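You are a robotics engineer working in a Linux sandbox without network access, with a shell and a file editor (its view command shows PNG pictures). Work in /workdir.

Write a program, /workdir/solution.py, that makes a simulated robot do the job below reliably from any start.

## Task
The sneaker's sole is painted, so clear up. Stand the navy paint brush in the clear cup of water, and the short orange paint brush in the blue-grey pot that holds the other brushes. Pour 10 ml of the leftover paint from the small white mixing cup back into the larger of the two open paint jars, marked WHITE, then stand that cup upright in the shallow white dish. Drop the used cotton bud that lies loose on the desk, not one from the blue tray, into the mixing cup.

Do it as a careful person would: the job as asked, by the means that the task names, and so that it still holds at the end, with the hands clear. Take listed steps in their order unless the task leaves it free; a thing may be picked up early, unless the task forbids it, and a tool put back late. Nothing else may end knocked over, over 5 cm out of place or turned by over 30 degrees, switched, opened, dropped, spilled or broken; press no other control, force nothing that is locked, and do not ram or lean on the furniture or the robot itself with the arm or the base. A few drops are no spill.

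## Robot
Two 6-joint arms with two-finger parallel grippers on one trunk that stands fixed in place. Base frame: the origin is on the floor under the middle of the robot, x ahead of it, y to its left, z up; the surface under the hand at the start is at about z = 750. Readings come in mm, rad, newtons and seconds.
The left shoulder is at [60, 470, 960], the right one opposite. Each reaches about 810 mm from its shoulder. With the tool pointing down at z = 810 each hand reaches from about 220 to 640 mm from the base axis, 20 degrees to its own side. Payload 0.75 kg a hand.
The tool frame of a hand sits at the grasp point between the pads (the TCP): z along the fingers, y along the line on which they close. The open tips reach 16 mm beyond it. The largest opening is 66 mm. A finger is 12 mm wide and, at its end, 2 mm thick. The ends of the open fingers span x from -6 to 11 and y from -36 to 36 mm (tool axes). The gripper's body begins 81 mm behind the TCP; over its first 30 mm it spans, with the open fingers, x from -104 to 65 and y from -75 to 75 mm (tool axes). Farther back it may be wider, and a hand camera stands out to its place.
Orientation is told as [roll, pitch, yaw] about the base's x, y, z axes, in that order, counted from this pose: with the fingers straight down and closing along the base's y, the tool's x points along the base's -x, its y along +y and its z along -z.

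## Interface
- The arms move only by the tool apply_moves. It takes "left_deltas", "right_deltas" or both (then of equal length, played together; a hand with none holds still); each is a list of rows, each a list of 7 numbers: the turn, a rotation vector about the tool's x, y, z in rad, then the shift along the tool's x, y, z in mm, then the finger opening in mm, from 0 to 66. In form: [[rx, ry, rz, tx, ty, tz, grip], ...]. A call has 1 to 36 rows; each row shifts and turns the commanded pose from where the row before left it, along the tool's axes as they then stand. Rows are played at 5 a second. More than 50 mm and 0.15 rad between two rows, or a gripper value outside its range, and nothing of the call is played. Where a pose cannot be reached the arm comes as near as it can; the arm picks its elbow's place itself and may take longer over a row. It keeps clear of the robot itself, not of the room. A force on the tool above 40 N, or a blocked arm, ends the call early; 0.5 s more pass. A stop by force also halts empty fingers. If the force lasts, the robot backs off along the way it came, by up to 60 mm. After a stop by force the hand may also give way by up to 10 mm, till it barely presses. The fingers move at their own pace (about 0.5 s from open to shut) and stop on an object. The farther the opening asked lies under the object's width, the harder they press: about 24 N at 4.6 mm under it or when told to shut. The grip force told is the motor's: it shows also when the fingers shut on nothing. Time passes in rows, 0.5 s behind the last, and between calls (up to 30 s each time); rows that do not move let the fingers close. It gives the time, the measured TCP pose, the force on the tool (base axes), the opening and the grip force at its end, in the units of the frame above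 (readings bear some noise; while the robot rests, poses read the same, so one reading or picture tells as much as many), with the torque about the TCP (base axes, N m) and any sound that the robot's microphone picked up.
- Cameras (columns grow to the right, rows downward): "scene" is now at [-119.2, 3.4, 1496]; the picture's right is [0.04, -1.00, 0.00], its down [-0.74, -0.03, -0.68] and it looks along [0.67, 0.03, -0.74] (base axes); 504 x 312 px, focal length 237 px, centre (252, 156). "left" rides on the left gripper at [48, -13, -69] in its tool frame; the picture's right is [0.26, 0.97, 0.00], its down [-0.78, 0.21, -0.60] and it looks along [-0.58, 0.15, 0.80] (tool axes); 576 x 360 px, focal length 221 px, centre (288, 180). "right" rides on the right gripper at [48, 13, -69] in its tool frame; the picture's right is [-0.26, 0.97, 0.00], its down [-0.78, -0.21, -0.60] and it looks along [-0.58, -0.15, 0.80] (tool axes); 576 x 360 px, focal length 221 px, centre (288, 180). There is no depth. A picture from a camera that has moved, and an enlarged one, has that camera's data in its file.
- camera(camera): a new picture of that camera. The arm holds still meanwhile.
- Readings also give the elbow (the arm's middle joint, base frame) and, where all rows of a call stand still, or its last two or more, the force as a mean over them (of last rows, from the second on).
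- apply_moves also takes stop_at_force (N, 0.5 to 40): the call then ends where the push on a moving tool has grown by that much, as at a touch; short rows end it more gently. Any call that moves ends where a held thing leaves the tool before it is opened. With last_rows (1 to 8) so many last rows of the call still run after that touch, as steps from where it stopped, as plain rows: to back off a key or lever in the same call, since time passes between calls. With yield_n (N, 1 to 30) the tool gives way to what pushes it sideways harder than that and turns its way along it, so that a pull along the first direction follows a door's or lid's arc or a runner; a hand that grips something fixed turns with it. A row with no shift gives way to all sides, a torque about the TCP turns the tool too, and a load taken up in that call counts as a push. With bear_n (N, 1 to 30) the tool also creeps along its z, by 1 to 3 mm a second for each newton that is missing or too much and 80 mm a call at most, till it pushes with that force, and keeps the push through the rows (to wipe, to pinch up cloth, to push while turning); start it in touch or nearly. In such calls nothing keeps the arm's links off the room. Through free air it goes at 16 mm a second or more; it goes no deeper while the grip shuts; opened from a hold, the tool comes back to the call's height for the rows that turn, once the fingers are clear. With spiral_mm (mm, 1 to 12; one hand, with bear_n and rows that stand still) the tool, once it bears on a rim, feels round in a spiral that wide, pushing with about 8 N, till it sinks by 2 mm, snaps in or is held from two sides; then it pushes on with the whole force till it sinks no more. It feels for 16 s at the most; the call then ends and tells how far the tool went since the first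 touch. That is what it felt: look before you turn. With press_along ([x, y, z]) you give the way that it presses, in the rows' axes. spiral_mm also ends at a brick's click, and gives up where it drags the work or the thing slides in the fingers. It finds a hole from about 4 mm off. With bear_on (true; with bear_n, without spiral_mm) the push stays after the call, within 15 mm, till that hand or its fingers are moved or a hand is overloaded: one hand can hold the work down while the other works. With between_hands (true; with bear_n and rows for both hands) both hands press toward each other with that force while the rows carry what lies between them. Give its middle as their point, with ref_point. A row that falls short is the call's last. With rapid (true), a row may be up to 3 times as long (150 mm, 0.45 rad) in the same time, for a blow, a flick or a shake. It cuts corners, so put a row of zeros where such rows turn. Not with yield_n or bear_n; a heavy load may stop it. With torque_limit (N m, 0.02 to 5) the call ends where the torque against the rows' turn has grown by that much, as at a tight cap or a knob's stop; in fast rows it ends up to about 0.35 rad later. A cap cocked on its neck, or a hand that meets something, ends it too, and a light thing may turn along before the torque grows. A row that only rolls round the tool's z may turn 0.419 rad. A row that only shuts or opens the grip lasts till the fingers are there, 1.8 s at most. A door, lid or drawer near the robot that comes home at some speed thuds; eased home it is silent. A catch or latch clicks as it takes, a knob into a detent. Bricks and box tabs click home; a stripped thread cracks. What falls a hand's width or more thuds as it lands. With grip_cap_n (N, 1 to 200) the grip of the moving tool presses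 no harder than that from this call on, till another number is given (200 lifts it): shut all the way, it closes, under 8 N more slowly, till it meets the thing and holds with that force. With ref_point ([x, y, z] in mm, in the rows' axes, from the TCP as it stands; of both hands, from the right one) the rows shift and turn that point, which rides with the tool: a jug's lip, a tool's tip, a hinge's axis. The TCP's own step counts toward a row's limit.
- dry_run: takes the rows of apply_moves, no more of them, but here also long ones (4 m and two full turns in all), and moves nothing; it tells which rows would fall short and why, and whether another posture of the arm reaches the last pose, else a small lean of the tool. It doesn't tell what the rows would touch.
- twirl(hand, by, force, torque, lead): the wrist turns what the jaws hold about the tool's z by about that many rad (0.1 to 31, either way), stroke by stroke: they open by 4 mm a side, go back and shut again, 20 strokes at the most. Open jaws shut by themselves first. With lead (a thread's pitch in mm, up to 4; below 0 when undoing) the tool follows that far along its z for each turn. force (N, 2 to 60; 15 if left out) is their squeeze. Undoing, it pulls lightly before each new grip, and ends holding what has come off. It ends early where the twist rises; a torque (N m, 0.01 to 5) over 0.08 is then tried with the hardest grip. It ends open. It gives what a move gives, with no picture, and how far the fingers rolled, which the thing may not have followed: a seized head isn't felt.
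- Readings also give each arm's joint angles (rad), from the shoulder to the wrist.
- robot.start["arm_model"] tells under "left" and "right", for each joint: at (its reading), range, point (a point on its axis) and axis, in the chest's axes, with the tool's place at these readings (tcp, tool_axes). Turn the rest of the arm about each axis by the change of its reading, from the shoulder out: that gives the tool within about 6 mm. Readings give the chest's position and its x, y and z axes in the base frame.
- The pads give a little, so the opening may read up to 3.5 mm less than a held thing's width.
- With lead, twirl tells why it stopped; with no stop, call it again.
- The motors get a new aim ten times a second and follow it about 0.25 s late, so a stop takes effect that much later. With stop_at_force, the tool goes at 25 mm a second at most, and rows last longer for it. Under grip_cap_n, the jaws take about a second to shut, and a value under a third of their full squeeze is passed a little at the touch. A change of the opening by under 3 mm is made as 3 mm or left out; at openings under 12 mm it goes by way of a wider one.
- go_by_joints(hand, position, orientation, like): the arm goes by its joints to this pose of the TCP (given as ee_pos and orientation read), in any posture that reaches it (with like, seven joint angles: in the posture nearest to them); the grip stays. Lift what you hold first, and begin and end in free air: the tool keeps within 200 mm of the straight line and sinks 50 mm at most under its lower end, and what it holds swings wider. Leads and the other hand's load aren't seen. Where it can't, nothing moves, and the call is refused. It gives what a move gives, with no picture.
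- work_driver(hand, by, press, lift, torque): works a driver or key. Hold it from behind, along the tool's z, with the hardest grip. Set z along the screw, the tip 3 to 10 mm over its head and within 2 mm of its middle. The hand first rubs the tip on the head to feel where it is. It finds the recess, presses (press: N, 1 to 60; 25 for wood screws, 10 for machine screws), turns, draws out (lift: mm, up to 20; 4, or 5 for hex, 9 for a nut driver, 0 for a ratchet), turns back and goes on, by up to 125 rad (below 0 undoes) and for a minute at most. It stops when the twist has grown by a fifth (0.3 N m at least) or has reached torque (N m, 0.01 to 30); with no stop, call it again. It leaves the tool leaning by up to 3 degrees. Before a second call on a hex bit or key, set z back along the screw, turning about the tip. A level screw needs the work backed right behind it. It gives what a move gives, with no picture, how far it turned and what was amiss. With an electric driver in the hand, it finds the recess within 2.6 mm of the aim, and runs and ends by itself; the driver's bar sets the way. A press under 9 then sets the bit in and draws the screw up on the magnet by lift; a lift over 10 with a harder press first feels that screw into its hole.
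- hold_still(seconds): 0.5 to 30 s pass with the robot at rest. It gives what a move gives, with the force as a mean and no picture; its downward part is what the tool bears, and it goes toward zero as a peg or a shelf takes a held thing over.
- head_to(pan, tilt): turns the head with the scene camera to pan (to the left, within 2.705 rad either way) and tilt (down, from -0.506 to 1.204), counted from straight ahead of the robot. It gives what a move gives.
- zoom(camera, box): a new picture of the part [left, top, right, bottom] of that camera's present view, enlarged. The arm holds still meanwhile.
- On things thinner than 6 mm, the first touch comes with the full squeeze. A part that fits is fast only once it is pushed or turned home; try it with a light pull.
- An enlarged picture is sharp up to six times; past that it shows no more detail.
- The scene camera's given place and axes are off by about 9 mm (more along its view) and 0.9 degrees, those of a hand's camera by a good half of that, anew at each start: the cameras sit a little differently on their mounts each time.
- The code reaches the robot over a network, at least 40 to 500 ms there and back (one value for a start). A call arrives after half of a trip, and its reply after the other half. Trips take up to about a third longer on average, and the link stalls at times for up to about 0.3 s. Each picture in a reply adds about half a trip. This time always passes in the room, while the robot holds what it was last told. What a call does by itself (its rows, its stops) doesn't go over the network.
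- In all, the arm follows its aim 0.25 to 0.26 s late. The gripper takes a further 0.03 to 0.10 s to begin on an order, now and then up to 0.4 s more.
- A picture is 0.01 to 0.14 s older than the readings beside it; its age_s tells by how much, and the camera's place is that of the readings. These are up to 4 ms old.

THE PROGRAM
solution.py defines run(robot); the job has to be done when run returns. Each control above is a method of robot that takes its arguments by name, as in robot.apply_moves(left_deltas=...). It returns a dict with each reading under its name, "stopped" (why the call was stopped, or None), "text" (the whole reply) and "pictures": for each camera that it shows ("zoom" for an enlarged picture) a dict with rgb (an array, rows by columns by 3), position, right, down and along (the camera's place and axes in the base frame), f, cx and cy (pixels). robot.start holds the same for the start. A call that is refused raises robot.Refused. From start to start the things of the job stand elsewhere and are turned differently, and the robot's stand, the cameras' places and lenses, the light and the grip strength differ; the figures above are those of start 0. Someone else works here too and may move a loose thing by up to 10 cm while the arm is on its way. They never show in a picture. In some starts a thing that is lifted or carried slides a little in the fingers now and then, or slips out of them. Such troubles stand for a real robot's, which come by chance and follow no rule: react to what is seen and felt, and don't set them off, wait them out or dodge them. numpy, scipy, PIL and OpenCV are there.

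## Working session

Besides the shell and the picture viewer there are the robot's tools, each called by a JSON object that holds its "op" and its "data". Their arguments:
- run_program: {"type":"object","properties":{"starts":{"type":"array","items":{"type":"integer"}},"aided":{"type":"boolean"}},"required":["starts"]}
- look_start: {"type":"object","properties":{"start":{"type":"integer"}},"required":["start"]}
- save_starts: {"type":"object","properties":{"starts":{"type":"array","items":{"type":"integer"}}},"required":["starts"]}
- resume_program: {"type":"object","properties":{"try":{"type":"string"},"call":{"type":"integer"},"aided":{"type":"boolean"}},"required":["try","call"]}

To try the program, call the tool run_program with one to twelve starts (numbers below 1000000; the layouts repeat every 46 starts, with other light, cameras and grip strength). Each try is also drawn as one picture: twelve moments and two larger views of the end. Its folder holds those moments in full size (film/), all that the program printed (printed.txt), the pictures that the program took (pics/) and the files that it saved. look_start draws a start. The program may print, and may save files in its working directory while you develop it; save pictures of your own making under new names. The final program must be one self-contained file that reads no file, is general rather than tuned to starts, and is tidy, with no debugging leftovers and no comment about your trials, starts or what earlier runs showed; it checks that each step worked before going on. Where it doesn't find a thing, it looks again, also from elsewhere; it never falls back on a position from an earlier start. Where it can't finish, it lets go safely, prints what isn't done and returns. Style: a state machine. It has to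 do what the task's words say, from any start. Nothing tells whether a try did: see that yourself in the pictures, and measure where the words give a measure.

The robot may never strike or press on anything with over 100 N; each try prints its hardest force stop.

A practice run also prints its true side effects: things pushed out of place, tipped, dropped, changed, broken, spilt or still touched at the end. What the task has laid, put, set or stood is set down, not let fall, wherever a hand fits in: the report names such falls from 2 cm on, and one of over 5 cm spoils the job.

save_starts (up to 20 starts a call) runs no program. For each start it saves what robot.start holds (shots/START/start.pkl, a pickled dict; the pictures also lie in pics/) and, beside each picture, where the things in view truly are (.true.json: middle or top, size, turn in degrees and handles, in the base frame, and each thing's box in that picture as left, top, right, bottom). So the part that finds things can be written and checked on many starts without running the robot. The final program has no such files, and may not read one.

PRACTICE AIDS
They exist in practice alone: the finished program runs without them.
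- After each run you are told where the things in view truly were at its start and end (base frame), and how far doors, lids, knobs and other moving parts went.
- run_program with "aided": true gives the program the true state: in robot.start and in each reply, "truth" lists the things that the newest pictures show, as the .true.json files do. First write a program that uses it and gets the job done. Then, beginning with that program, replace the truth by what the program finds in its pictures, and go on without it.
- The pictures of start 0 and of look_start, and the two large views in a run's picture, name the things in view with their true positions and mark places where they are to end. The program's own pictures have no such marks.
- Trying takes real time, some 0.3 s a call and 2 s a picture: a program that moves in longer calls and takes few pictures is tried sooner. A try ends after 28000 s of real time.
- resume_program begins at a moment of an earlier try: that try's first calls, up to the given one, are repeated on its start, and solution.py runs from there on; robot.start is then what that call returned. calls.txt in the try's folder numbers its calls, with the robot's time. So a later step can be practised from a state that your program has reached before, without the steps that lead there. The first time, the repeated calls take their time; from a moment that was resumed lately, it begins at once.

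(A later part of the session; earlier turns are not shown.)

View /workdir/tmp/a.png

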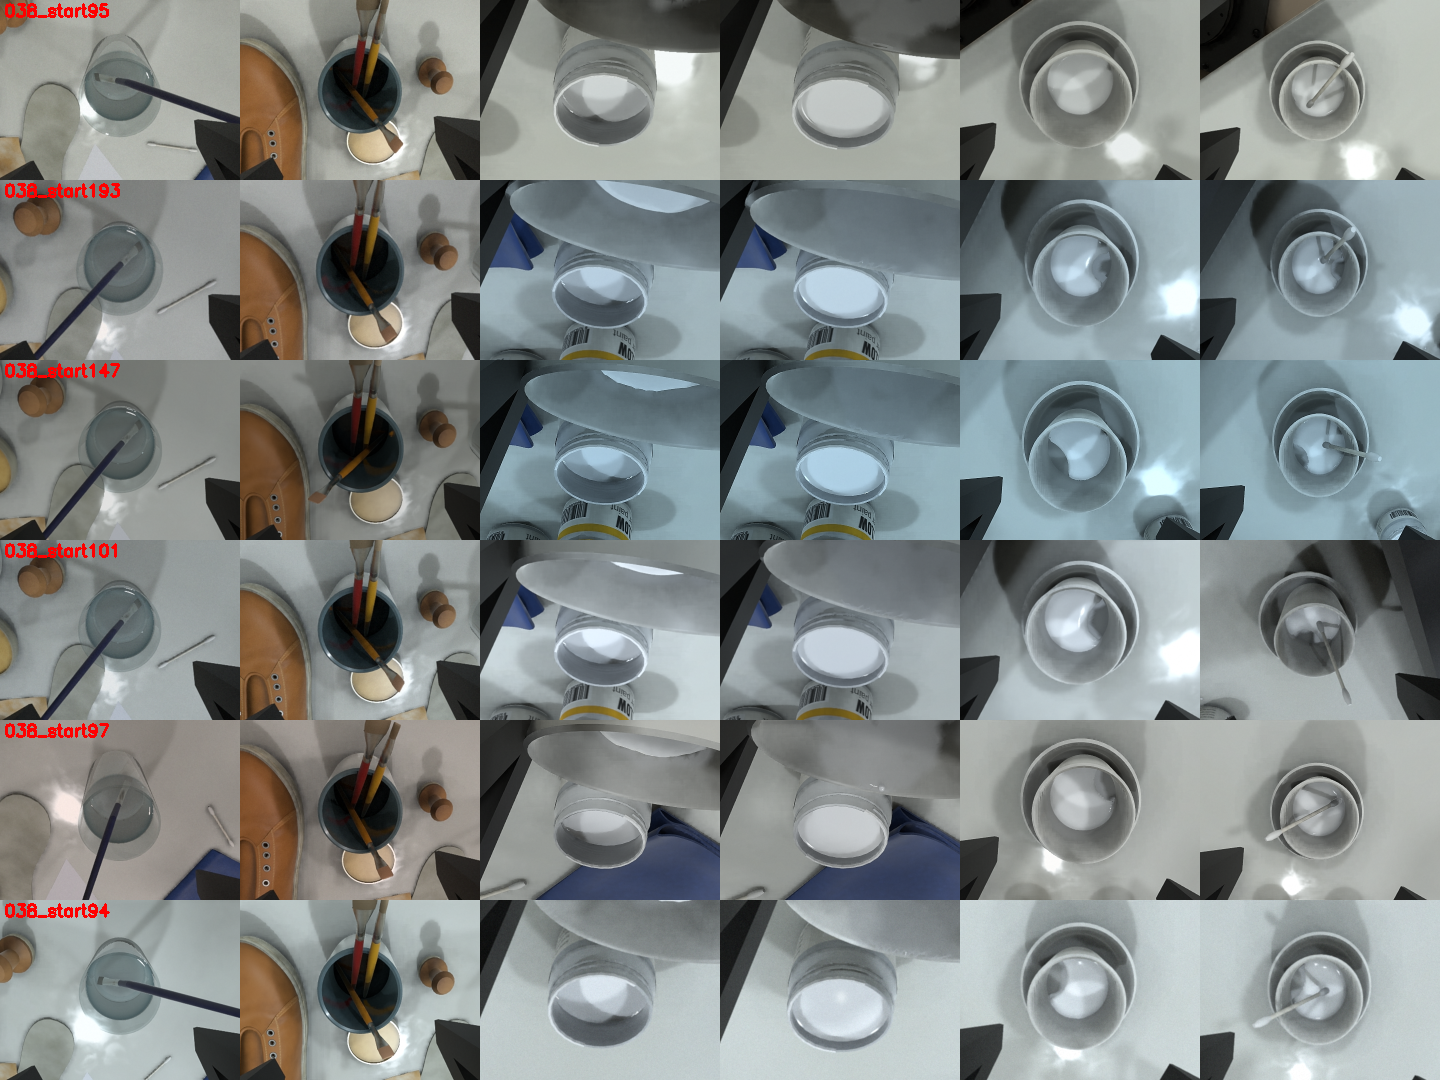

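```bash
cd /workdir && cat src/a_geom.py src/d_survey.py
```

```text
"""Clears up the painting desk: brushes away, 10 ml of paint back, cup into the dish, bud into the cup.

The arms' readings are some degrees off, so every picture also refines a model of the arms and
cameras (Survey), and every move is planned in that model.  Lengths are in mm, angles in rad.
"""
import copy
import heapq
import itertools
from dataclasses import dataclass
from functools import partial

import cv2
import numpy as np
from scipy.ndimage import binary_dilation, gaussian_filter1d, label, map_coordinates
from scipy.spatial.transform import Rotation

DEG = np.pi / 180
DESK = 750.0
AHEAD, UP = np.array([1.0, 0.0, 0.0]), np.array([0.0, 0.0, 1.0])
COMPASS = np.arange(0, 360, 15) * DEG
SIDE = {"left": 1.0, "right": -1.0}


class Trouble(Exception):
    """A step did not work out."""


class Missing(Trouble):
    """A thing is not to be had at the place where it was thought to be."""

    def __init__(self, thing, why="does not show"):
        super().__init__(f"the {thing.name} {why} where it was expected")
        self.thing = thing


# ---------------------------------------------------------------------------- geometry

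def unit(v):
    return v / np.linalg.norm(v, axis=-1, keepdims=True)


def heading(angle):
    """Level unit vector(s) at this angle from the base's x."""
    return np.stack([np.cos(angle), np.sin(angle), np.zeros_like(angle, float)], -1)


def bearing(vector):
    return np.arctan2(vector[..., 1], vector[..., 0])


def rot(vector):
    return Rotation.from_rotvec(vector).as_matrix()


def rotvec(matrix):
    return Rotation.from_matrix(matrix).as_rotvec()


def rot_z(angle):
    axes = np.zeros(np.shape(angle) + (3, 3))
    axes[..., 0, 0] = axes[..., 1, 1] = np.cos(angle)
    axes[..., 1, 0], axes[..., 0, 1], axes[..., 2, 2] = np.sin(angle), -np.sin(angle), 1
    return axes


def rot_y(angle):
    axes = np.zeros(np.shape(angle) + (3, 3))
    axes[..., 0, 0] = axes[..., 2, 2] = np.cos(angle)
    axes[..., 0, 2], axes[..., 2, 0], axes[..., 1, 1] = np.sin(angle), -np.sin(angle), 1
    return axes


def frame(axes, origin, own=(0, 0, 0)):
    """The pose(s) with these axes whose point `own` lies at `origin`."""
    origin = origin - (axes @ np.asarray(own, float)[..., None])[..., 0]
    pose = np.zeros(origin.shape[:-1] + (4, 4))
    pose[..., :3, :3], pose[..., :3, 3], pose[..., 3, 3] = axes, origin, 1
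    return pose


def place(pose, points):
    return np.asarray(points, float) @ pose[:3, :3].T + pose[:3, 3]


def shifted(pose, shift):
    return frame(pose[..., :3, :3], pose[..., :3, 3] + shift)


def combinations(*values):
    """One flat array for each list of values, which together hold every combination."""
    return [column.ravel() for column in np.meshgrid(*values, indexing="ij")]


def turned(pose, turn, pivot):
    return frame(rot(turn), pivot, pivot) @ pose


def gap(a, b):
    """Distance and angle between two poses."""
    return np.linalg.norm(a[:3, 3] - b[:3, 3]), np.linalg.norm(rotvec(a[:3, :3].T @ b[:3, :3]))


def between(a, b, shares):
    turn = rotvec(b[:3, :3] @ a[:3, :3].T)
    return [frame(rot(s * turn) @ a[:3, :3], a[:3, 3] + s * (b[:3, 3] - a[:3, 3])) for s in shares]


def tool_axes(yaw, tilt=0.0):
    """Fingers down, the camera on the side opposite to `yaw`; `tilt` lowers the camera's side."""
    return rot_z(yaw) @ rot_y(np.pi - tilt)


# ---------------------------------------------------------------------------- kinematics

UPPER_ARM = np.array([59.6, 0.0, 300.0])
FOREARM, WRIST_TO_TCP = 300.0, 199.8
JOINT_LOW = np.array([-2.0, -1.6, 0.5, -2.0, 0.3, -2.85])
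JOINT_HIGH = np.array([2.0, 1.2, 2.85, 2.0, 2.05, 2.85])


def shoulder(hand):
    return np.array([60.0, 470.0 * SIDE[hand], 960.0])


def chain(hand, q):
    """The tool's pose, each joint's axis and a point on that axis."""
    sign = -SIDE[hand]
    base = rot_z(sign * q[0])
    upper = base @ rot_y(q[1])
    fore = upper @ rot_y(q[2])
    rolled = fore @ rot_z(sign * q[3])
    bent = rolled @ rot_y(q[4])
    elbow = shoulder(hand) + upper @ UPPER_ARM
    wrist = elbow + FOREARM * fore[:, 2]
    axes = np.array([sign * UP, base[:, 1], base[:, 1], sign * fore[:, 2], rolled[:, 1], sign * bent[:, 2]])
    points = np.array([shoulder(hand), shoulder(hand), elbow, wrist, wrist, wrist])
    return frame(bent @ rot_z(sign * q[5]), wrist + WRIST_TO_TCP * bent[:, 2]), axes, points


def forward(hand, q):
    return chain(hand, q)[0]


def inverse(hand, pose):
    """Joint angles for the pose(s), elbow up; for one that is too far, the arm stretched toward it."""
    sign = -SIDE[hand]
    wrist = pose[..., :3, 3] - WRIST_TO_TCP * pose[..., :3, 2] - shoulder(hand)
    span, upper = np.linalg.norm(wrist, axis=-1), np.linalg.norm(UPPER_ARM)
    swing = bearing(wrist)
    slope = np.arccos(wrist[..., 2] / span)
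    at_shoulder = np.arccos(np.clip((upper ** 2 + span ** 2 - FOREARM ** 2) / (2 * upper * span), -1, 1))
    at_wrist = np.arccos(np.clip((FOREARM ** 2 + span ** 2 - upper ** 2) / (2 * FOREARM * span), -1, 1))
    lift = slope - at_shoulder - np.arctan2(UPPER_ARM[0], UPPER_ARM[2])
    rest = rot_y(-slope - at_wrist) @ rot_z(-swing) @ pose[..., :3, :3]
    roll, spin = np.arctan2(rest[..., 1, 2], rest[..., 0, 2]), np.arctan2(rest[..., 2, 1], -rest[..., 2, 0])
    bend = np.arccos(np.clip(rest[..., 2, 2], -1, 1))
    return np.stack([sign * swing, lift, slope + at_wrist - lift, sign * roll, bend, sign * spin], -1)


def joint_room(q):
    """How far the joints are from the ends of the range in use; below zero outside it."""
    return np.minimum(q - JOINT_LOW, JOINT_HIGH - q).min(-1)


# ---------------------------------------------------------------------------- self-calibration

def camera_mount(hand):
    """Where a hand's camera should sit in the tool frame."""
    side = SIDE[hand]
    right, along = unit(np.array([0.2563 * side, 0.9666, 0])), unit(np.array([-0.5769, 0.1529 * side, 0.8024]))
    return frame(np.column_stack([right, np.cross(along, right), along]), [47.8, -12.6 * side, -69.0])


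def finger_corners(opening, side):
    """Corners of a convex body round the end of one finger, in the tool frame."""
    inner = opening / 2
    return np.array([[x * half, side * (inner + y * thick), z]
                     for z, half, thick in ((16, 7, 2), (-20, 18, 22), (-55, 24, 45)) for x in (-1, 1) for y in (0, 1)])


@dataclass
class Shot:
    """What the pictures from one posture of an arm, or from the head, showed."""
    hand: str
    told: np.ndarray     # the arm's joint readings, or the head camera's given pose
    slots: np.ndarray    # the unknowns that the camera's pose depends on
    traces: list         # of (slots of a thing's state, Trace)


class Survey:
    """Least-squares estimate of the joints' and cameras' errors and of where the things are."""

    def __init__(self):
        self.x, self.guess, self.sigma = np.zeros(0), np.zeros(0), np.zeros(0)
        self.shots, self.marks, self.tips = [], {}, {}
        self.head = self.unknowns([0.6 * DEG] * 3 + [6, 6, 8])
        self.joints = {hand: self.unknowns([3 * DEG] * 6) for hand in SIDE}
        self.mounts = {hand: self.unknowns([0.35 * DEG] * 3 + [3.5, 3.5, 7]) for hand in SIDE}
        self.latest = {hand: self.unknowns([1e-6] * 6) for hand in SIDE}

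    def fork(self):
        """A copy on which to try further shots."""
        other = copy.copy(self)
        other.x, other.shots, other.latest = self.x.copy(), list(self.shots), dict(self.latest)
        return other

    def unknowns(self, sigmas, guess=0.0):
        values = guess + np.zeros(len(sigmas))
        self.x, self.guess, self.sigma = np.r_[self.x, values], np.r_[self.guess, values], np.r_[self.sigma, sigmas]
        return np.arange(len(self.x) - len(sigmas), len(self.x))

    def mark(self, thing, state):
        """Enters a thing at a new place; what was seen of it at its old place stays valid."""
        self.marks[thing] = self.unknowns([30, 30, 0.3 if isinstance(thing, Stick) else 1e-6], state)

    def state(self, thing):
        return self.x[self.marks[thing]]

    def spot(self, thing, height=0.0):
        return np.r_[self.state(thing)[:2], DESK + height]

    def around(self, thing, view):
        """A picture posed in a thing's own frame."""
        return view.posed(np.linalg.inv(lying_at(self.state(thing))) @ view.pose)

    def offsets(self, hand):
        """True joint angles less their readings, as near the posture of the last picture."""
        return self.x[self.joints[hand]] + self.x[self.latest[hand]]

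    def mount(self, hand):
        error = self.x[self.mounts[hand]]
        return camera_mount(hand) @ frame(rot(error[:3]), error[3:])

    def new_shot(self, hand, told):
        if hand in SIDE:
            self.latest[hand] = self.unknowns(POSTURE_SIGMA)
            slots = np.r_[self.joints[hand], self.latest[hand], self.mounts[hand]]
        else:
            slots = self.head
        self.shots.append(Shot(hand, told, slots, []))
        return self.shots[-1]

    def camera(self, shot):
        """A shot's camera pose, and the twist (turn, shift) that each of its unknowns causes."""
        values = self.x[shot.slots]
        if shot.hand in SIDE:
            tool, axes, points = chain(shot.hand, shot.told + values[:6] + values[6:12])
            pose, twists = tool @ self.mount(shot.hand), [np.hstack([axes, np.cross(points, axes)])] * 2
        else:
            pose, twists = shot.told @ frame(rot(values[:3]), values[3:]), []
        return pose, np.vstack([*twists, own_twists(pose)])

    def equations(self):
        """Yields slots, Jacobian, residuals and their covariance for each observation."""
        for shot in self.shots:
            pose, twists = self.camera(shot)
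            for slots, seen in shot.traces:
                lying = lying_at(self.x[slots])
                points = place(lying, seen.points)
                errors, pull, depth = line_errors(pose, points, seen.normals, seen.offsets)
                jacobian = np.column_stack([-np.hstack([np.cross(points, pull), pull]) @ twists.T, pull[:, :2],
                                            np.cross(points - lying[:3, 3], pull)[:, 2]])
                shared = np.column_stack([np.ones(len(errors)), seen.normals]) * np.hypot(0.25 / depth, 0.5e-3)[:, None]
                yield (np.r_[shot.slots, slots], jacobian, errors,
                       np.diag(seen.sigmas ** 2 + errors ** 2 / 4) + shared @ shared.T)
        for hand, seen in self.tips.items():
            pose = self.mount(hand)
            errors, pull, _ = line_errors(pose, seen.points, seen.normals, seen.offsets)
            jacobian = -np.hstack([np.cross(seen.points, pull), pull]) @ own_twists(pose).T
            yield self.mounts[hand], jacobian, errors, np.diag(seen.sigmas ** 2 + errors ** 2 / 4)

    def solve(self, rounds=3):
        for _ in range(rounds):
            matrix, slope = np.diag(self.sigma ** -2), (self.x - self.guess) / self.sigma ** 2
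            for slots, jacobian, errors, covariance in self.equations():
                weighted = np.linalg.solve(covariance, jacobian).T
                matrix[np.ix_(slots, slots)] += weighted @ jacobian
                slope[slots] += weighted @ errors
            scale = self.sigma
            self.x = self.x - scale * np.linalg.solve(matrix * np.outer(scale, scale), slope * scale)

    def take_tips(self, hand, views):
        """Measures the open fingertips, the only part that stays dark in all of these pictures."""
        brightest = np.max([view.rgb for view in views], (0, 3)).astype(np.float32)
        view = views[0].posed(camera_mount(hand))
        corners, offsets = np.array([[TIP[0], -TIP[1], TIP[2]], TIP]), []
        for corner in corners:
            expected, ahead = view.project([corner, corner + UP])[0]
            pixels = expected + np.stack(np.meshgrid(*[np.arange(-36, 36, 0.25)] * 2), -1)
            values = sample(brightest, pixels)
            dark, bright = np.percentile(values, [3, 70])
            parts = label(values < 0.75 * dark + 0.25 * bright)[0]
            finger = binary_dilation(parts == np.bincount(parts[parts > 0]).argmax(), iterations=8)
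            inside = pixels[finger & (values < 0.55 * dark + 0.45 * bright)]
            offsets.extend((inside[np.argmax(inside @ (ahead - expected))] - view.centre) / view.f)
        self.tips[hand] = Trace(np.repeat(corners, 2, 0), np.tile(np.eye(2), (2, 1)), np.array(offsets),
                                np.full(4, 1.0 / view.f), 1.0, 1.0, 0.0)

    def align(self, shot, view, span):
        """Turns the posture of a shot about the TCP, by up to `span`, till the things' edges fit."""
        outlines = [(lying_at(self.state(thing)), *thing.outline()[:2]) for thing in self.landmarks()]
        points = np.vstack([place(pose, own) for pose, own, _ in outlines])
        ahead = np.vstack([place(pose, own + 0.2 * np.cross(UP, across)) for pose, own, across in outlines])
        pixels, depth = view.project(points)
        near = (np.abs(pixels - view.centre) < view.centre + span * view.f * 2).all(1) & (depth > 30) & (depth < 650)
        if near.sum() < 20:
            return
        points, tangents = points[near], (view.project(ahead[near])[0] - pixels[near]) @ [1, 1j]
        wanted = -np.conj(tangents / np.abs(tangents)) ** 2
        field = edge_field(view.log.min(2), 0.06) * view.clear
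        tool = view.pose @ np.linalg.inv(self.mount(shot.hand))

        def fit(changes, image):
            """Scores rows of turn and shift, both scaled to about a pixel."""
            axes = rot(changes[:, :3] / 300 @ tool[:3, :3].T)
            moved = (points - tool[:3, 3] - changes[:, None, 3:]) @ axes + tool[:3, 3]
            votes = sample(image, view.project(moved)[0], mode="constant") * wanted
            return votes.real.sum(1) - 3 * (changes[:, :3] ** 2).sum(1) / (300 * span) ** 2 \
                - (changes[:, 3:] ** 2).sum(1) * (0.5 / (100 * span)) ** 2

        reach = np.arange(-int(300 * span / 4), int(300 * span / 4) + 1) * 4.0
        trials = np.column_stack(combinations(reach, reach, reach[len(reach) // 2 % 2::2], 0, 0, 0))
        change = best_climb(fit, trials, [blurred(field, blur) for blur in (2, 2, 1)], (3, 1.5, 0.7), 9)[1]
        better = shifted(turned(tool, tool[:3, :3] @ change[:3] / 300, tool[:3, 3]), change[3:])
        self.x[shot.slots[6:12]] = inverse(shot.hand, better) - shot.told - self.x[shot.slots[:6]]

    def landmarks(self):
        return [thing for thing in self.marks if thing is not BUD]

    def absorb(self, shot, views, things, reach=4.0, target=None):
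        """Traces these things, where they are near and seen from above, and refits; tells how well each showed.

        The `target` is sought farther off, and gets a new place if it has been nudged.
        """
        for reach in (reach, 2.5):
            pose, best = self.camera(shot)[0], {}
            for view, thing in itertools.product(views, [thing for thing in self.marks if thing in (*things, target)]):
                view.pose, sight = pose, pose[:3, 3] - self.spot(thing, thing.level)
                if thing is target or np.linalg.norm(sight) < min(3 * view.f, sight[2] / np.sin(22 * DEG)):
                    seen = trace(view, thing, lying_at(self.state(thing)), reach * (2 if thing is target else 1))
                    if thing not in best or seen.quality * seen.shown > best[thing].quality * best[thing].shown:
                        best[thing] = seen
            if target and best[target].clear and best[target].shift > 6:
                self.mark(target, self.state(target))
            shot.traces = [(self.marks[thing], seen) for thing, seen in best.items() if seen.clear]
            self.solve()
        for view in views:
            view.pose = self.camera(shot)[0]
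        return best


POSTURE_SIGMA = DEG * np.array([0.15, 0.25, 0.25, 0.25, 0.25, 0.25])
TIP = np.array([8.3, 33.3, 16.0])


def own_twists(pose):
    """Twists of turns about, then shifts along, a pose's own axes."""
    axes = pose[:3, :3].T
    return np.block([[axes, np.cross(pose[:3, 3], axes)], [np.zeros((3, 3)), axes]])


def line_errors(camera, points, normals, offsets):
    """How far points project from their lines in the picture, the gradient of that, and their depth."""
    local = (points - camera[:3, 3]) @ camera[:3, :3]
    across = (normals * local[:, :2]).sum(1) / local[:, 2]
    pull = np.column_stack([normals, -across]) / local[:, 2:]
    return across - offsets, pull @ camera[:3, :3].T, local[:, 2]
```

```bash
cd /workdir && cat src/c_vision.py
```

```text
# ---------------------------------------------------------------------------- the things

@dataclass(frozen=True)
class Round:
    """A thing that is known by a level circle: a bright rim `band` wide, or a dark disc if that is 0."""
    name: str
    radius: float
    level: float
    band: float
    colour: str
    girth: float
    height: float
    bore: tuple = ()   # heights and inner radii, from the floor to the rim

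    def inner_radius(self, height):
        return np.interp(height, *zip(*self.bore))

    def volume(self, low, high):
        """The ml that fit in between two heights."""
        return np.pi * (self.inner_radius(np.linspace(low, high, 20)) ** 2).mean() * (high - low) / 1000

    def outline(self):
        """Points on the circle, the direction across it and the width of the band there."""
        across = heading(np.arange(32) * np.pi / 16)
        return self.radius * across + self.level * UP, across, np.full(32, self.band)


@dataclass(frozen=True)
class Stick:
    """A long thing lying along its own x, known by its shaft from `tail` to `neck`."""
    name: str
    length: float
    tail: float
    neck: float
    thick: float
    colour: str

    @property
    def level(self):
        return self.thick / 2

    def axis(self, along):
        return np.multiply.outer(along, AHEAD) + self.level * UP

    def widths(self, along):
        if self.colour == "white":
            return np.where(np.abs(along) > 25, self.thick, 2.6)
        share = (along - self.tail) / (self.neck - self.tail)
        return np.interp(share, [0, 0.4, 0.75, 1], [3.6, 6.0, self.thick, 6.0])

    def outline(self):
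        """Points along the shaft and, unless it is as pale as the desk, at its ends, where the band's width is 0."""
        along, ends = np.linspace(self.tail + 5, self.neck - 5, 24), 4 * (self.colour != "white")
        points = self.axis(np.r_[along, [self.tail] * ends, [self.neck] * ends]) - 0.5 * UP
        across = np.array([[0.0, 1, 0]] * 24 + [[-1, 0, 0]] * ends + [[1, 0, 0]] * ends)
        return points, across, np.r_[self.widths(along), np.zeros(2 * ends)]


CUP = Round("mixing cup", 26.3, 45.3, 1.4, "white", 27, 45.3, ((2, 19.6), (21.3, 21.7), (45.3, 25.7)))
JAR = Round("white paint jar", 18.75, 42.3, 1.8, "white", 21, 42.3, ((31.3, 19.9), (31.7, 18.3), (42.3, 18.1)))
DISH = Round("white dish", 34.8, 29, 2.2, "white", 36, 29, ((7.5, 20), (29, 33.7)))
CUP_IN_DISH = Round("cup in the dish", 26.3, 52.8, 1.4, "white", 36, 52.8, ((9.5, 19.6), (28.8, 21.7), (52.8, 25.7)))
GLASS = Round("cup of water", 30.2, 59, 0, "water", 34, 85, ((5, 26), (85, 32.3)))
POT = Round("brush pot", 33.5, 100, 0, "slate", 38, 100, ((5, 31), (100, 33.5)))
CAPS = [Round(colour + " jar", 21.0, 44.2, 0, colour, 22, 45) for colour in ("yellow", "red", "green")]
NAVY = Stick("navy brush", 200, -100, 57.5, 7, "navy")
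ORANGE = Stick("orange brush", 150, -75, 32.5, 7, "orange")
OTHER_BRUSH = Stick("brush in the pot", 190, -95, 45, 7, "warm")
BUD = Stick("cotton bud", 72, -35.5, 35.5, 5, "white")

HAS_COLOUR = {  # tests on the logarithm of red, green and blue against the desk's
    "white": lambda r, g, b: (g > -0.6) & (abs(r - g) < 0.07) & (abs(b - g) < 0.14),
    "water": lambda r, g, b: (-1.0 < g) & (g < -0.15) & (0.04 < g - r) & (g - r < 0.4) & (abs(b - g) < 0.12),
    "slate": lambda r, g, b: (g < -0.9) & (-0.1 < b - r) & (b - r < 0.7),
    "yellow": lambda r, g, b: (g > -0.6) & (g - b > 0.6),
    "red": lambda r, g, b: (r - g > 0.6) & (abs(g - b) < 0.4),
    "green": lambda r, g, b: (g - r > 0.35) & (g > b),
    "navy": lambda r, g, b: (g < -0.15) & (b > g),
    "orange": lambda r, g, b: (r - b > 0.8) & (r - g > 0.27 * (r - b)) & (r - g < 0.6 * (r - b)),
    "warm": lambda r, g, b: r - b > 0.4,
}
CHANNEL = {  # weights of those logarithms under which a shaft or rim stands out, or a disc is dark
    "white": (0.33, 0.34, 0.33), "water": (0.6, 0.4, 0), "slate": (0.2, 0.4, 0.4), "yellow": (0, 0, 1),
    "red": (0, 0.5, 0.5), "green": (1, 0, 0), "navy": (-0.5, -0.5, 0), "orange": (0.5, 0, -1),
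    "warm": (1, 0, -1),
}


def clear_contrast(thing):
    """The step in its channel that counts as a clear edge of this thing."""
    return {"white": 0.035, "water": 0.05}.get(thing.colour, 0.15)


# ---------------------------------------------------------------------------- pictures

class View:
    """A picture with its camera's pose (right, down, along) and a mask of what is not hidden."""

    def __init__(self, picture):
        self.rgb = np.asarray(picture["rgb"])
        self.f, self.centre = picture["f"], np.array([picture["cx"], picture["cy"]], float)
        self.pose = frame(np.column_stack([picture[k] for k in ("right", "down", "along")]), picture["position"])
        self.log = np.log(self.rgb.astype(np.float32) + 10)
        self.clear = np.ones(self.rgb.shape[:2], np.uint8)

    def posed(self, pose):
        """The same picture with the camera's pose given in another frame."""
        other = copy.copy(self)
        other.pose = pose
        return other

    def project(self, points):
        """Pixel and depth of points in the base frame."""
        local = (np.asarray(points, float) - self.pose[:3, 3]) @ self.pose[:3, :3]
        depth = np.maximum(local[..., 2], 1.0)
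        return self.centre + self.f * local[..., :2] / depth[..., None], depth

    def hide(self, points, margin):
        """Masks the convex body with these corners."""
        pixels, depth = self.project(points)
        polygon = cv2.convexHull(np.clip(pixels[depth > 1], -2e4, 2e4).astype(np.int32))
        if polygon is not None:
            cv2.fillConvexPoly(self.clear, polygon, 0)
            cv2.polylines(self.clear, [polygon], True, 0, int(2 * margin * self.f / depth.max()) + 1)

    def sees(self, points):
        pixels, depth = self.project(points)
        return (sample(self.clear, pixels, order=0, mode="constant") > 0) & (depth > 1)

    def colour(self, points):
        pixels = self.project(points)[0]
        return np.array([np.median(sample(self.log[..., k], pixels)) for k in range(3)])

    def channel(self, colour):
        return self.log @ np.float32(CHANNEL[colour])

    def flatten(self, image, grid):
        """The picture as it lies on a grid's plane, and where it is known."""
        to_camera = np.linalg.inv(self.pose) @ grid.to_base
        lens = np.array([[self.f, 0, self.centre[0] - 0.5], [0, self.f, self.centre[1] - 0.5], [0, 0, 1]])
        warp, flags = lens @ to_camera[:3], cv2.INTER_LINEAR | cv2.WARP_INVERSE_MAP
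        flat = cv2.warpPerspective(image, warp, grid.size, flags=flags, borderMode=cv2.BORDER_REPLICATE)
        known = cv2.warpPerspective(self.clear, warp, grid.size, flags=cv2.WARP_INVERSE_MAP) > 0
        columns, rows = np.arange(grid.size[0]), np.arange(grid.size[1])[:, None]
        return flat, known & (warp[2, 0] * columns + warp[2, 1] * rows + warp[2, 2] > 1)

    def desk_colour(self, area):
        flat, known = self.flatten(self.log, Grid(area.middle, DESK, area.half, 4))
        colours = flat[known] if known.sum() > 20 else self.log.reshape(-1, 3)
        order = np.argsort(colours.min(1))
        return np.median(colours[order[len(order) // 2:len(order) * 5 // 6]], 0)


class Grid:
    """Pixels `step` mm apart on a level plane; the columns run along `yaw`."""

    def __init__(self, middle, z, half, step, yaw=0.0):
        self.size = tuple(2 * int(h / step) + 1 for h in half)
        axes = rot_z(yaw)[:, :2] * step
        corner = np.r_[middle[:2], z] - axes @ (np.array(self.size) // 2)
        self.to_base = np.vstack([np.column_stack([axes, corner]), [0, 0, 1]])

    def point(self, row, column):
        return (np.stack([column, row, np.ones_like(row)], -1) @ self.to_base.T)[..., :3]


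@dataclass
class Area:
    middle: np.ndarray
    half: tuple

    def corners(self, height):
        ways = np.column_stack(combinations((1, -1), (1, -1), (0, 1)))
        return np.r_[self.middle[:2], DESK] + ways * [*self.half, height]

    def holds(self, points):
        return (np.abs(points[..., :2] - self.middle[:2]) <= self.half).all(-1)


WORK_AREA = Area(np.array([430.0, -20.0]), (235, 540))


def sample(image, pixels, order=1, mode="nearest"):
    return map_coordinates(image, [pixels[..., 1] - 0.5, pixels[..., 0] - 0.5], order=order, mode=mode)


def edge_field(image, contrast):
    """Edges as complex numbers: twice the gradient's angle, and a length that levels off at 1."""
    smooth = cv2.GaussianBlur(image, (0, 0), 0.7)
    slope = np.atleast_3d(cv2.Sobel(smooth, cv2.CV_32F, 1, 0) + 1j * cv2.Sobel(smooth, cv2.CV_32F, 0, 1)) / 8
    return (slope ** 2).mean(2) / ((np.abs(slope) ** 2).mean(2) + (contrast / 2) ** 2)


def blurred(field, blur):
    return cv2.GaussianBlur(field.real, (0, 0), blur) + 1j * cv2.GaussianBlur(field.imag, (0, 0), blur)


def edge_votes(field, pixels, ahead):
    """How well the edges at these pixels run toward the pixels `ahead`, from -1 to 1."""
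    way = (ahead - pixels) @ [1, 1j] + 1e-9
    return -(sample(field, pixels, mode="constant") * np.conj(way) / way).real


CLIMB_STEPS = np.array([np.zeros(6)] + [sign * row for sign in (1, -1) for row in [
    *np.eye(6), *(np.eye(6)[i] + way * np.eye(6)[j] for i in range(3) for j in range(3, 6) for way in (1, -1))]])


def best_climb(score, trials, fields, strides, apart):
    """The best score and change (turn, shift) that is reached uphill from the best few trials, field by field."""
    scores = np.concatenate([score(part, fields[0]) for part in np.array_split(trials, len(trials) // 500 + 1)])
    starts, results = [], []
    for trial in trials[np.argsort(-scores)[:200]]:
        if len(starts) < 6 and all(np.abs(trial - other).max() > apart for other in starts):
            starts.append(trial)
    for change in starts:
        for field, stride in zip(fields, strides):
            for _ in range(15):
                values = score(change + stride * CLIMB_STEPS, field)
                change = change + stride * CLIMB_STEPS[values.argmax()]
                if values.argmax() == 0:
                    break
        results.append((values.max(), change))
    return max(results, key=lambda result: result[0])


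def peaks(score, count, spacing):
    """Row and column of the best local maxima."""
    rows, columns = np.nonzero(score >= np.maximum(cv2.dilate(score, np.ones((spacing, spacing))), 1e-3))
    best = np.argsort(-score[rows, columns])[:count]
    return list(zip(rows[best], columns[best]))


def lying_at(state):
    """The frame(s) of a thing that is at x, y and turned by yaw."""
    return frame(rot_z(state[..., 2]), state * [1, 1, 0] + DESK * UP)


@dataclass
class Trace:
    """Where a picture shows a thing's outline: for each point found, a line through the picture."""
    points: np.ndarray    # in the thing's own frame
    normals: np.ndarray   # across the outline in the picture
    offsets: np.ndarray   # of that line from the picture's centre, in focal lengths
    sigmas: np.ndarray
    shown: float          # share of the outline that is in view
    quality: float        # how clearly that share shows, 0 to 1
    shift: float          # mm between the outline and where it was expected

    @property
    def clear(self):
        return self.quality > 0.7 and self.shown > 0.3

    @property
    def missing(self):
        return self.quality < 0.7 and self.shown > 0.3


def trace(view, thing, pose, reach):
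    """Follows a thing's outline in the picture, up to `reach` mm from where `pose` puts it."""
    own, across, widths = thing.outline()
    shown = view.sees(place(pose, own))
    if isinstance(thing, Round) and thing in CAPS:   # only against the desk is a cap's edge clear
        shown &= (across @ pose[:3, :3].T) @ unit(pose[:3, 3] + thing.level * UP - view.pose[:3, 3]) > -0.05
    if shown.sum() < 8:
        return Trace(own[:0], np.zeros((0, 2)), np.zeros(0), np.zeros(0), shown.mean(), 0.0, 0.0)
    own, across, widths = own[shown], across[shown], widths[shown]
    points = place(pose, own)
    pixels, depth = view.project(points)
    scale = view.f / depth
    tangents = unit(view.project(place(pose, own + 0.2 * np.cross(UP, across)))[0] - pixels)
    outward = view.project(place(pose, own + across))[0] - pixels
    normals = tangents[:, ::-1] * [1, -1]
    normals *= np.sign((normals * outward).sum(1))[:, None]
    is_stick = isinstance(thing, Stick)
    per_mm = (normals * outward).sum(1)
    half = np.maximum(0.9, widths / 2 * (scale if is_stick else per_mm))
    pitch = max(0.5, np.median(scale) * np.clip(reach / 25, 1 / 6, 1 / 3))
    farthest = int(reach * np.median(scale) / pitch)
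    steps = np.arange(-farthest - farthest // 3 - 5, farthest + farthest // 3 + 6) * pitch
    spread = np.where(widths > 0, 1.0, 0.3 if is_stick else 1.0) * np.maximum(scale, 1)
    image = view.channel(thing.colour)

    def slopes(aside):
        spots = pixels[:, None] + (steps + aside[:, None])[..., None] * normals[:, None]
        profile = np.mean([sample(image, spots + (k * spread[:, None] * tangents)[:, None])
                           for k in (-1.4, -0.7, 0, 0.7, 1.4)], 0)
        return 3 * gaussian_filter1d(profile, 1.5, order=1, mode="nearest")

    rising, falling = slopes(-half * (widths > 0)), -slopes(half * (widths > 0))
    band = rising + falling
    if not is_stick:   # a rim that is wide enough to show both edges may be darker than what lies beside it
        either = np.maximum(rising, -0.6 * rising) + np.maximum(falling, -0.6 * falling)
        band = np.where(half[:, None] > 1.2, either, band)
    response = np.where((widths > 0)[:, None], band / 2, falling if is_stick else rising) / clear_contrast(thing)
    clarity = np.tanh(cv2.dilate(response, np.ones((1, 3))).clip(0))
    bulge = own[:, 0] * (normals @ normals[0]) * (widths > 0) if is_stick else np.ones(len(own))
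    whole, third = np.arange(-farthest, farthest + 1), np.arange(-(farthest // 3), farthest // 3 + 1)
    shifts = np.column_stack(combinations(whole, whole, third))   # in the picture, and a turn or a change of size
    lengths = np.linalg.norm(shifts * [1, 1, 3], axis=1)
    shifts, lengths = shifts[lengths <= farthest], lengths[lengths <= farthest]
    bins = np.rint(shifts @ np.vstack([normals.T, bulge / (np.abs(bulge).max() + 1e-9)])).astype(int) + len(steps) // 2
    rows = np.arange(len(own))
    scores = (clarity + 0.3 * np.tanh(response / 2))[rows, bins].mean(1) - 1e-3 * lengths
    if is_stick:   # seen aslant, a ferrule's far end comes near enough to pass for the handle's
        scores[(np.abs(steps[bins]) > reach * per_mm + 2)[:, widths == 0].any(1)] = -np.inf
    best = scores.argmax()
    window = bins[best][:, None] + np.arange(-3, 4)
    top = window[rows, response[rows[:, None], window].argmax(1)]
    before, peak, after = (response[rows, top + k] for k in (-1, 0, 1))
    good = (peak > 0.4) & (peak >= before) & (peak >= after)
    moved = steps[top] + pitch * (before - after) / np.minimum(2 * (before - 2 * peak + after), -1e-9)
    offsets = (((pixels - view.centre) * normals).sum(1) + moved) / view.f
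    sigmas = np.hypot(0.5 / view.f, 0.4 / depth) * np.where(is_stick & (widths == 0), 2.5, 1)
    return Trace(own[good], normals[good], offsets[good], sigmas[good], shown.mean(),
                 clarity[rows, bins[best]].mean(), lengths[best] * pitch / np.median(scale))


def find_round(view, thing, area):
    """Places that show this round thing's circle and colour."""
    grid = Grid(area.middle, DESK + thing.level, np.add(area.half, thing.radius), 1.0)
    flat, known = view.flatten(view.log, grid)
    field = edge_field(flat @ np.float32(CHANNEL[thing.colour]), clear_contrast(thing)) * known
    span = np.arange(-int(thing.radius) - 3, int(thing.radius) + 4)
    spots = span + 1j * span[:, None]
    ring = np.exp(-0.5 * (np.abs(spots) - thing.radius) ** 2)
    ring = ring / ring.sum() * np.exp(2j * np.angle(spots))
    score = sum(cv2.filter2D(np.float32(part(field)), -1, np.float32(part(ring)), borderType=cv2.BORDER_CONSTANT)
                for part in (np.real, np.imag))
    desk, inside = view.desk_colour(area), spots[np.abs(spots) < 0.8 * thing.radius]
    found = []
    for row, column in peaks(score, 25, 9):
        middle = grid.point(row, column)
        if area.holds(middle):
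            rows = np.clip(row + inside.imag.astype(int), 0, flat.shape[0] - 1)
            columns = np.clip(column + inside.real.astype(int), 0, flat.shape[1] - 1)
            disc = flat[rows, columns][known[rows, columns]]
            if len(disc) > len(inside) / 2 and HAS_COLOUR[thing.colour](*(np.median(disc, 0) - desk)):
                found.append((score[row, column], np.r_[middle[:2], 0.0]))
    if thing is JAR:   # its lid shows the same ring, but no wall under it
        edges = blurred(edge_field(view.log, 0.06), 1)
        for index, (score, state) in enumerate(found):
            around = heading(bearing(view.pose[:2, 3] - state[:2]) + np.linspace(-1.3, 1.3, 16))
            foot = place(lying_at(state), 20.5 * np.stack([around, around + 0.01 * np.cross(UP, around)]))
            found[index] = (score + edge_votes(edges, *view.project(foot)[0]).mean(), state)
    return sorted(found, key=lambda candidate: -candidate[0])


def find_lines(area, level, step, turn, reach, rate):
    """The best lines in an area, as (score, state); `rate(grid)` scores those along a grid's rows."""
    found = []
    for yaw in np.arange(0, np.pi, turn):
        grid = Grid(area.middle, DESK + level, np.abs(rot_z(yaw)[:2, :2]) @ area.half + reach, step, yaw)
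        score = rate(grid)
        found += [(score[peak], np.r_[grid.point(*peak)[:2], yaw]) for peak in peaks(score, 6, 15)]
    apart = []
    for score, state in sorted(found, key=lambda candidate: -candidate[0]):
        if area.holds(state) and all(np.linalg.norm(state[:2] - other[:2]) > 30 for _, other in apart):
            apart.append((score, state))
    return apart


def beside(image, rows, columns=0):
    """The image moved by so many rows and columns, one way and the other."""
    return [np.roll(image, (way * rows, way * columns), (0, 1)) for way in (1, -1)]


def ridges(image, rows, slack=0.0):
    """How much brighter each pixel is than both of those so many rows away."""
    above, below = (image - other for other in beside(image, rows))
    return np.minimum((above + below) / 2, 3 * np.minimum(above, below) + slack)


def find_bud(view, area):
    """Places on the bare desk that show a fine line with a bright bulb at each end."""
    tint = view.log - view.desk_colour(area)
    image = np.dstack([view.channel("white"), np.float32((np.ptp(tint, axis=2) < 0.25) & (tint.min(2) > -0.8))])

    def rate(grid):
        flat, known = view.flatten(image, grid)
        gray = cv2.GaussianBlur(flat[..., 0], (0, 0), 2.5, sigmaY=0.5)
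        bright = cv2.dilate(np.tanh(ridges(gray, 4, 0.03) / 0.1), np.ones((3, 1)))
        fine = cv2.dilate(np.tanh((2 * gray - sum(beside(gray, 2))) / 0.12), np.ones((3, 1)))
        line, bare = cv2.blur(fine, (65, 1)), cv2.blur(flat[..., 1] * known, (81, 13))
        around = np.maximum(*beside(cv2.blur(fine, (15, 1)), 0, 47)) + np.maximum(*beside(line, 10))
        return ((np.minimum(*beside(bright, 0, 29)) + line) / 2 - 0.35 * around) * np.clip(4 * bare - 3, 0, 1)

    return [(score, state) for score, state in find_lines(area, BUD.level, 1.0, 4 * DEG, 55, rate) if score > 0.5]


def find_brush(view, thing, area):
    """Places that show a handle of this brush's colour; those off the bare desk count for less."""
    image = view.channel(thing.colour)
    if thing is NAVY:   # closes the gloss along the handle
        image = cv2.morphologyEx(image, cv2.MORPH_CLOSE, np.ones((3, 3)))

    def rate(grid):
        flat, known = view.flatten(image, grid)
        ridge = ridges(cv2.GaussianBlur(flat, (0, 0), 2.5, sigmaY=0.6), 4)
        return cv2.blur(np.clip(ridge / 0.5, -0.3, 1) * known, (int((thing.neck - thing.tail) / 1.5), 1))

    found, desk = [], view.desk_colour(area)
    for score, line in find_lines(area, thing.level, 1.5, 2 * DEG, thing.length / 2, rate)[:8]:
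        state = brush_state(view, image, thing, line)
        handle, aside = place(lying_at(state), thing.outline()[0]), 9 * heading(state[2] + np.pi / 2)
        handle = handle[view.sees(handle)]
        if len(handle):
            own, *flanks = (view.colour(handle + way * aside) - desk for way in (0, 1, -1))
            if HAS_COLOUR["navy" if thing is NAVY else "warm"](*own):
                found.append((score * (1 if np.min(flanks) > -0.8 else 0.5), state))
    return sorted(found, key=lambda candidate: -candidate[0])[:2]


def brush_state(view, image, thing, line):
    """Finds from its taper and its ferrule which way round a brush lies on this line, from its handle's ends where."""
    strip, known = view.flatten(np.dstack([image, view.channel("white")]),
                                Grid(line, DESK + thing.level, (170, 8), 0.5, line[2]))
    (flat, gray), (ground, light) = strip.transpose(2, 0, 1), np.minimum(strip[0], strip[-1]).T
    depth = np.median((flat - ground).max(0)[260:420])
    widths = 0.5 * np.clip(2 * (flat - ground) / max(depth, 0.1) - 0.5, 0, 1).sum(0)
    dark = np.tanh((light - gray.min(0)) / 0.3)
    usable = known.all(0) & (np.maximum(flat[0], flat[-1]) < np.median(ground) + depth / 2) \
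        & (light > np.percentile(light, 75) - 0.8)
    way, shift = combinations((1, -1), np.arange(-80.0, 81))
    own = way[:, None] * (np.linspace(-170, 170, len(widths)) - shift[:, None])
    errors = np.select([np.abs(own) > thing.length / 2, own < thing.neck],
                       [widths + dark, np.abs(widths - thing.widths(own))], np.abs(widths - 2) / 2 + 2 * (1 - dark))
    rough = np.argmin(errors @ usable)
    ends = np.exp(-((own - thing.tail) / 3) ** 2) - np.exp(-((own - thing.neck) / 3) ** 2)
    near = (way == way[rough]) & (np.abs(shift - shift[rough]) <= 25)
    best = np.argmax(np.where(near, way * (ends @ (np.gradient(widths) * usable)), -np.inf))
    return np.r_[line[:2] + shift[best] * heading(line[2])[:2], line[2] + (way[best] < 0) * np.pi]


def find(view, thing, area):
    """Places in the area where the picture may show the thing, as (score, state), best first."""
    if thing is BUD:
        return find_bud(view, area)
    return (find_round if isinstance(thing, Round) else find_brush)(view, thing, area)
```

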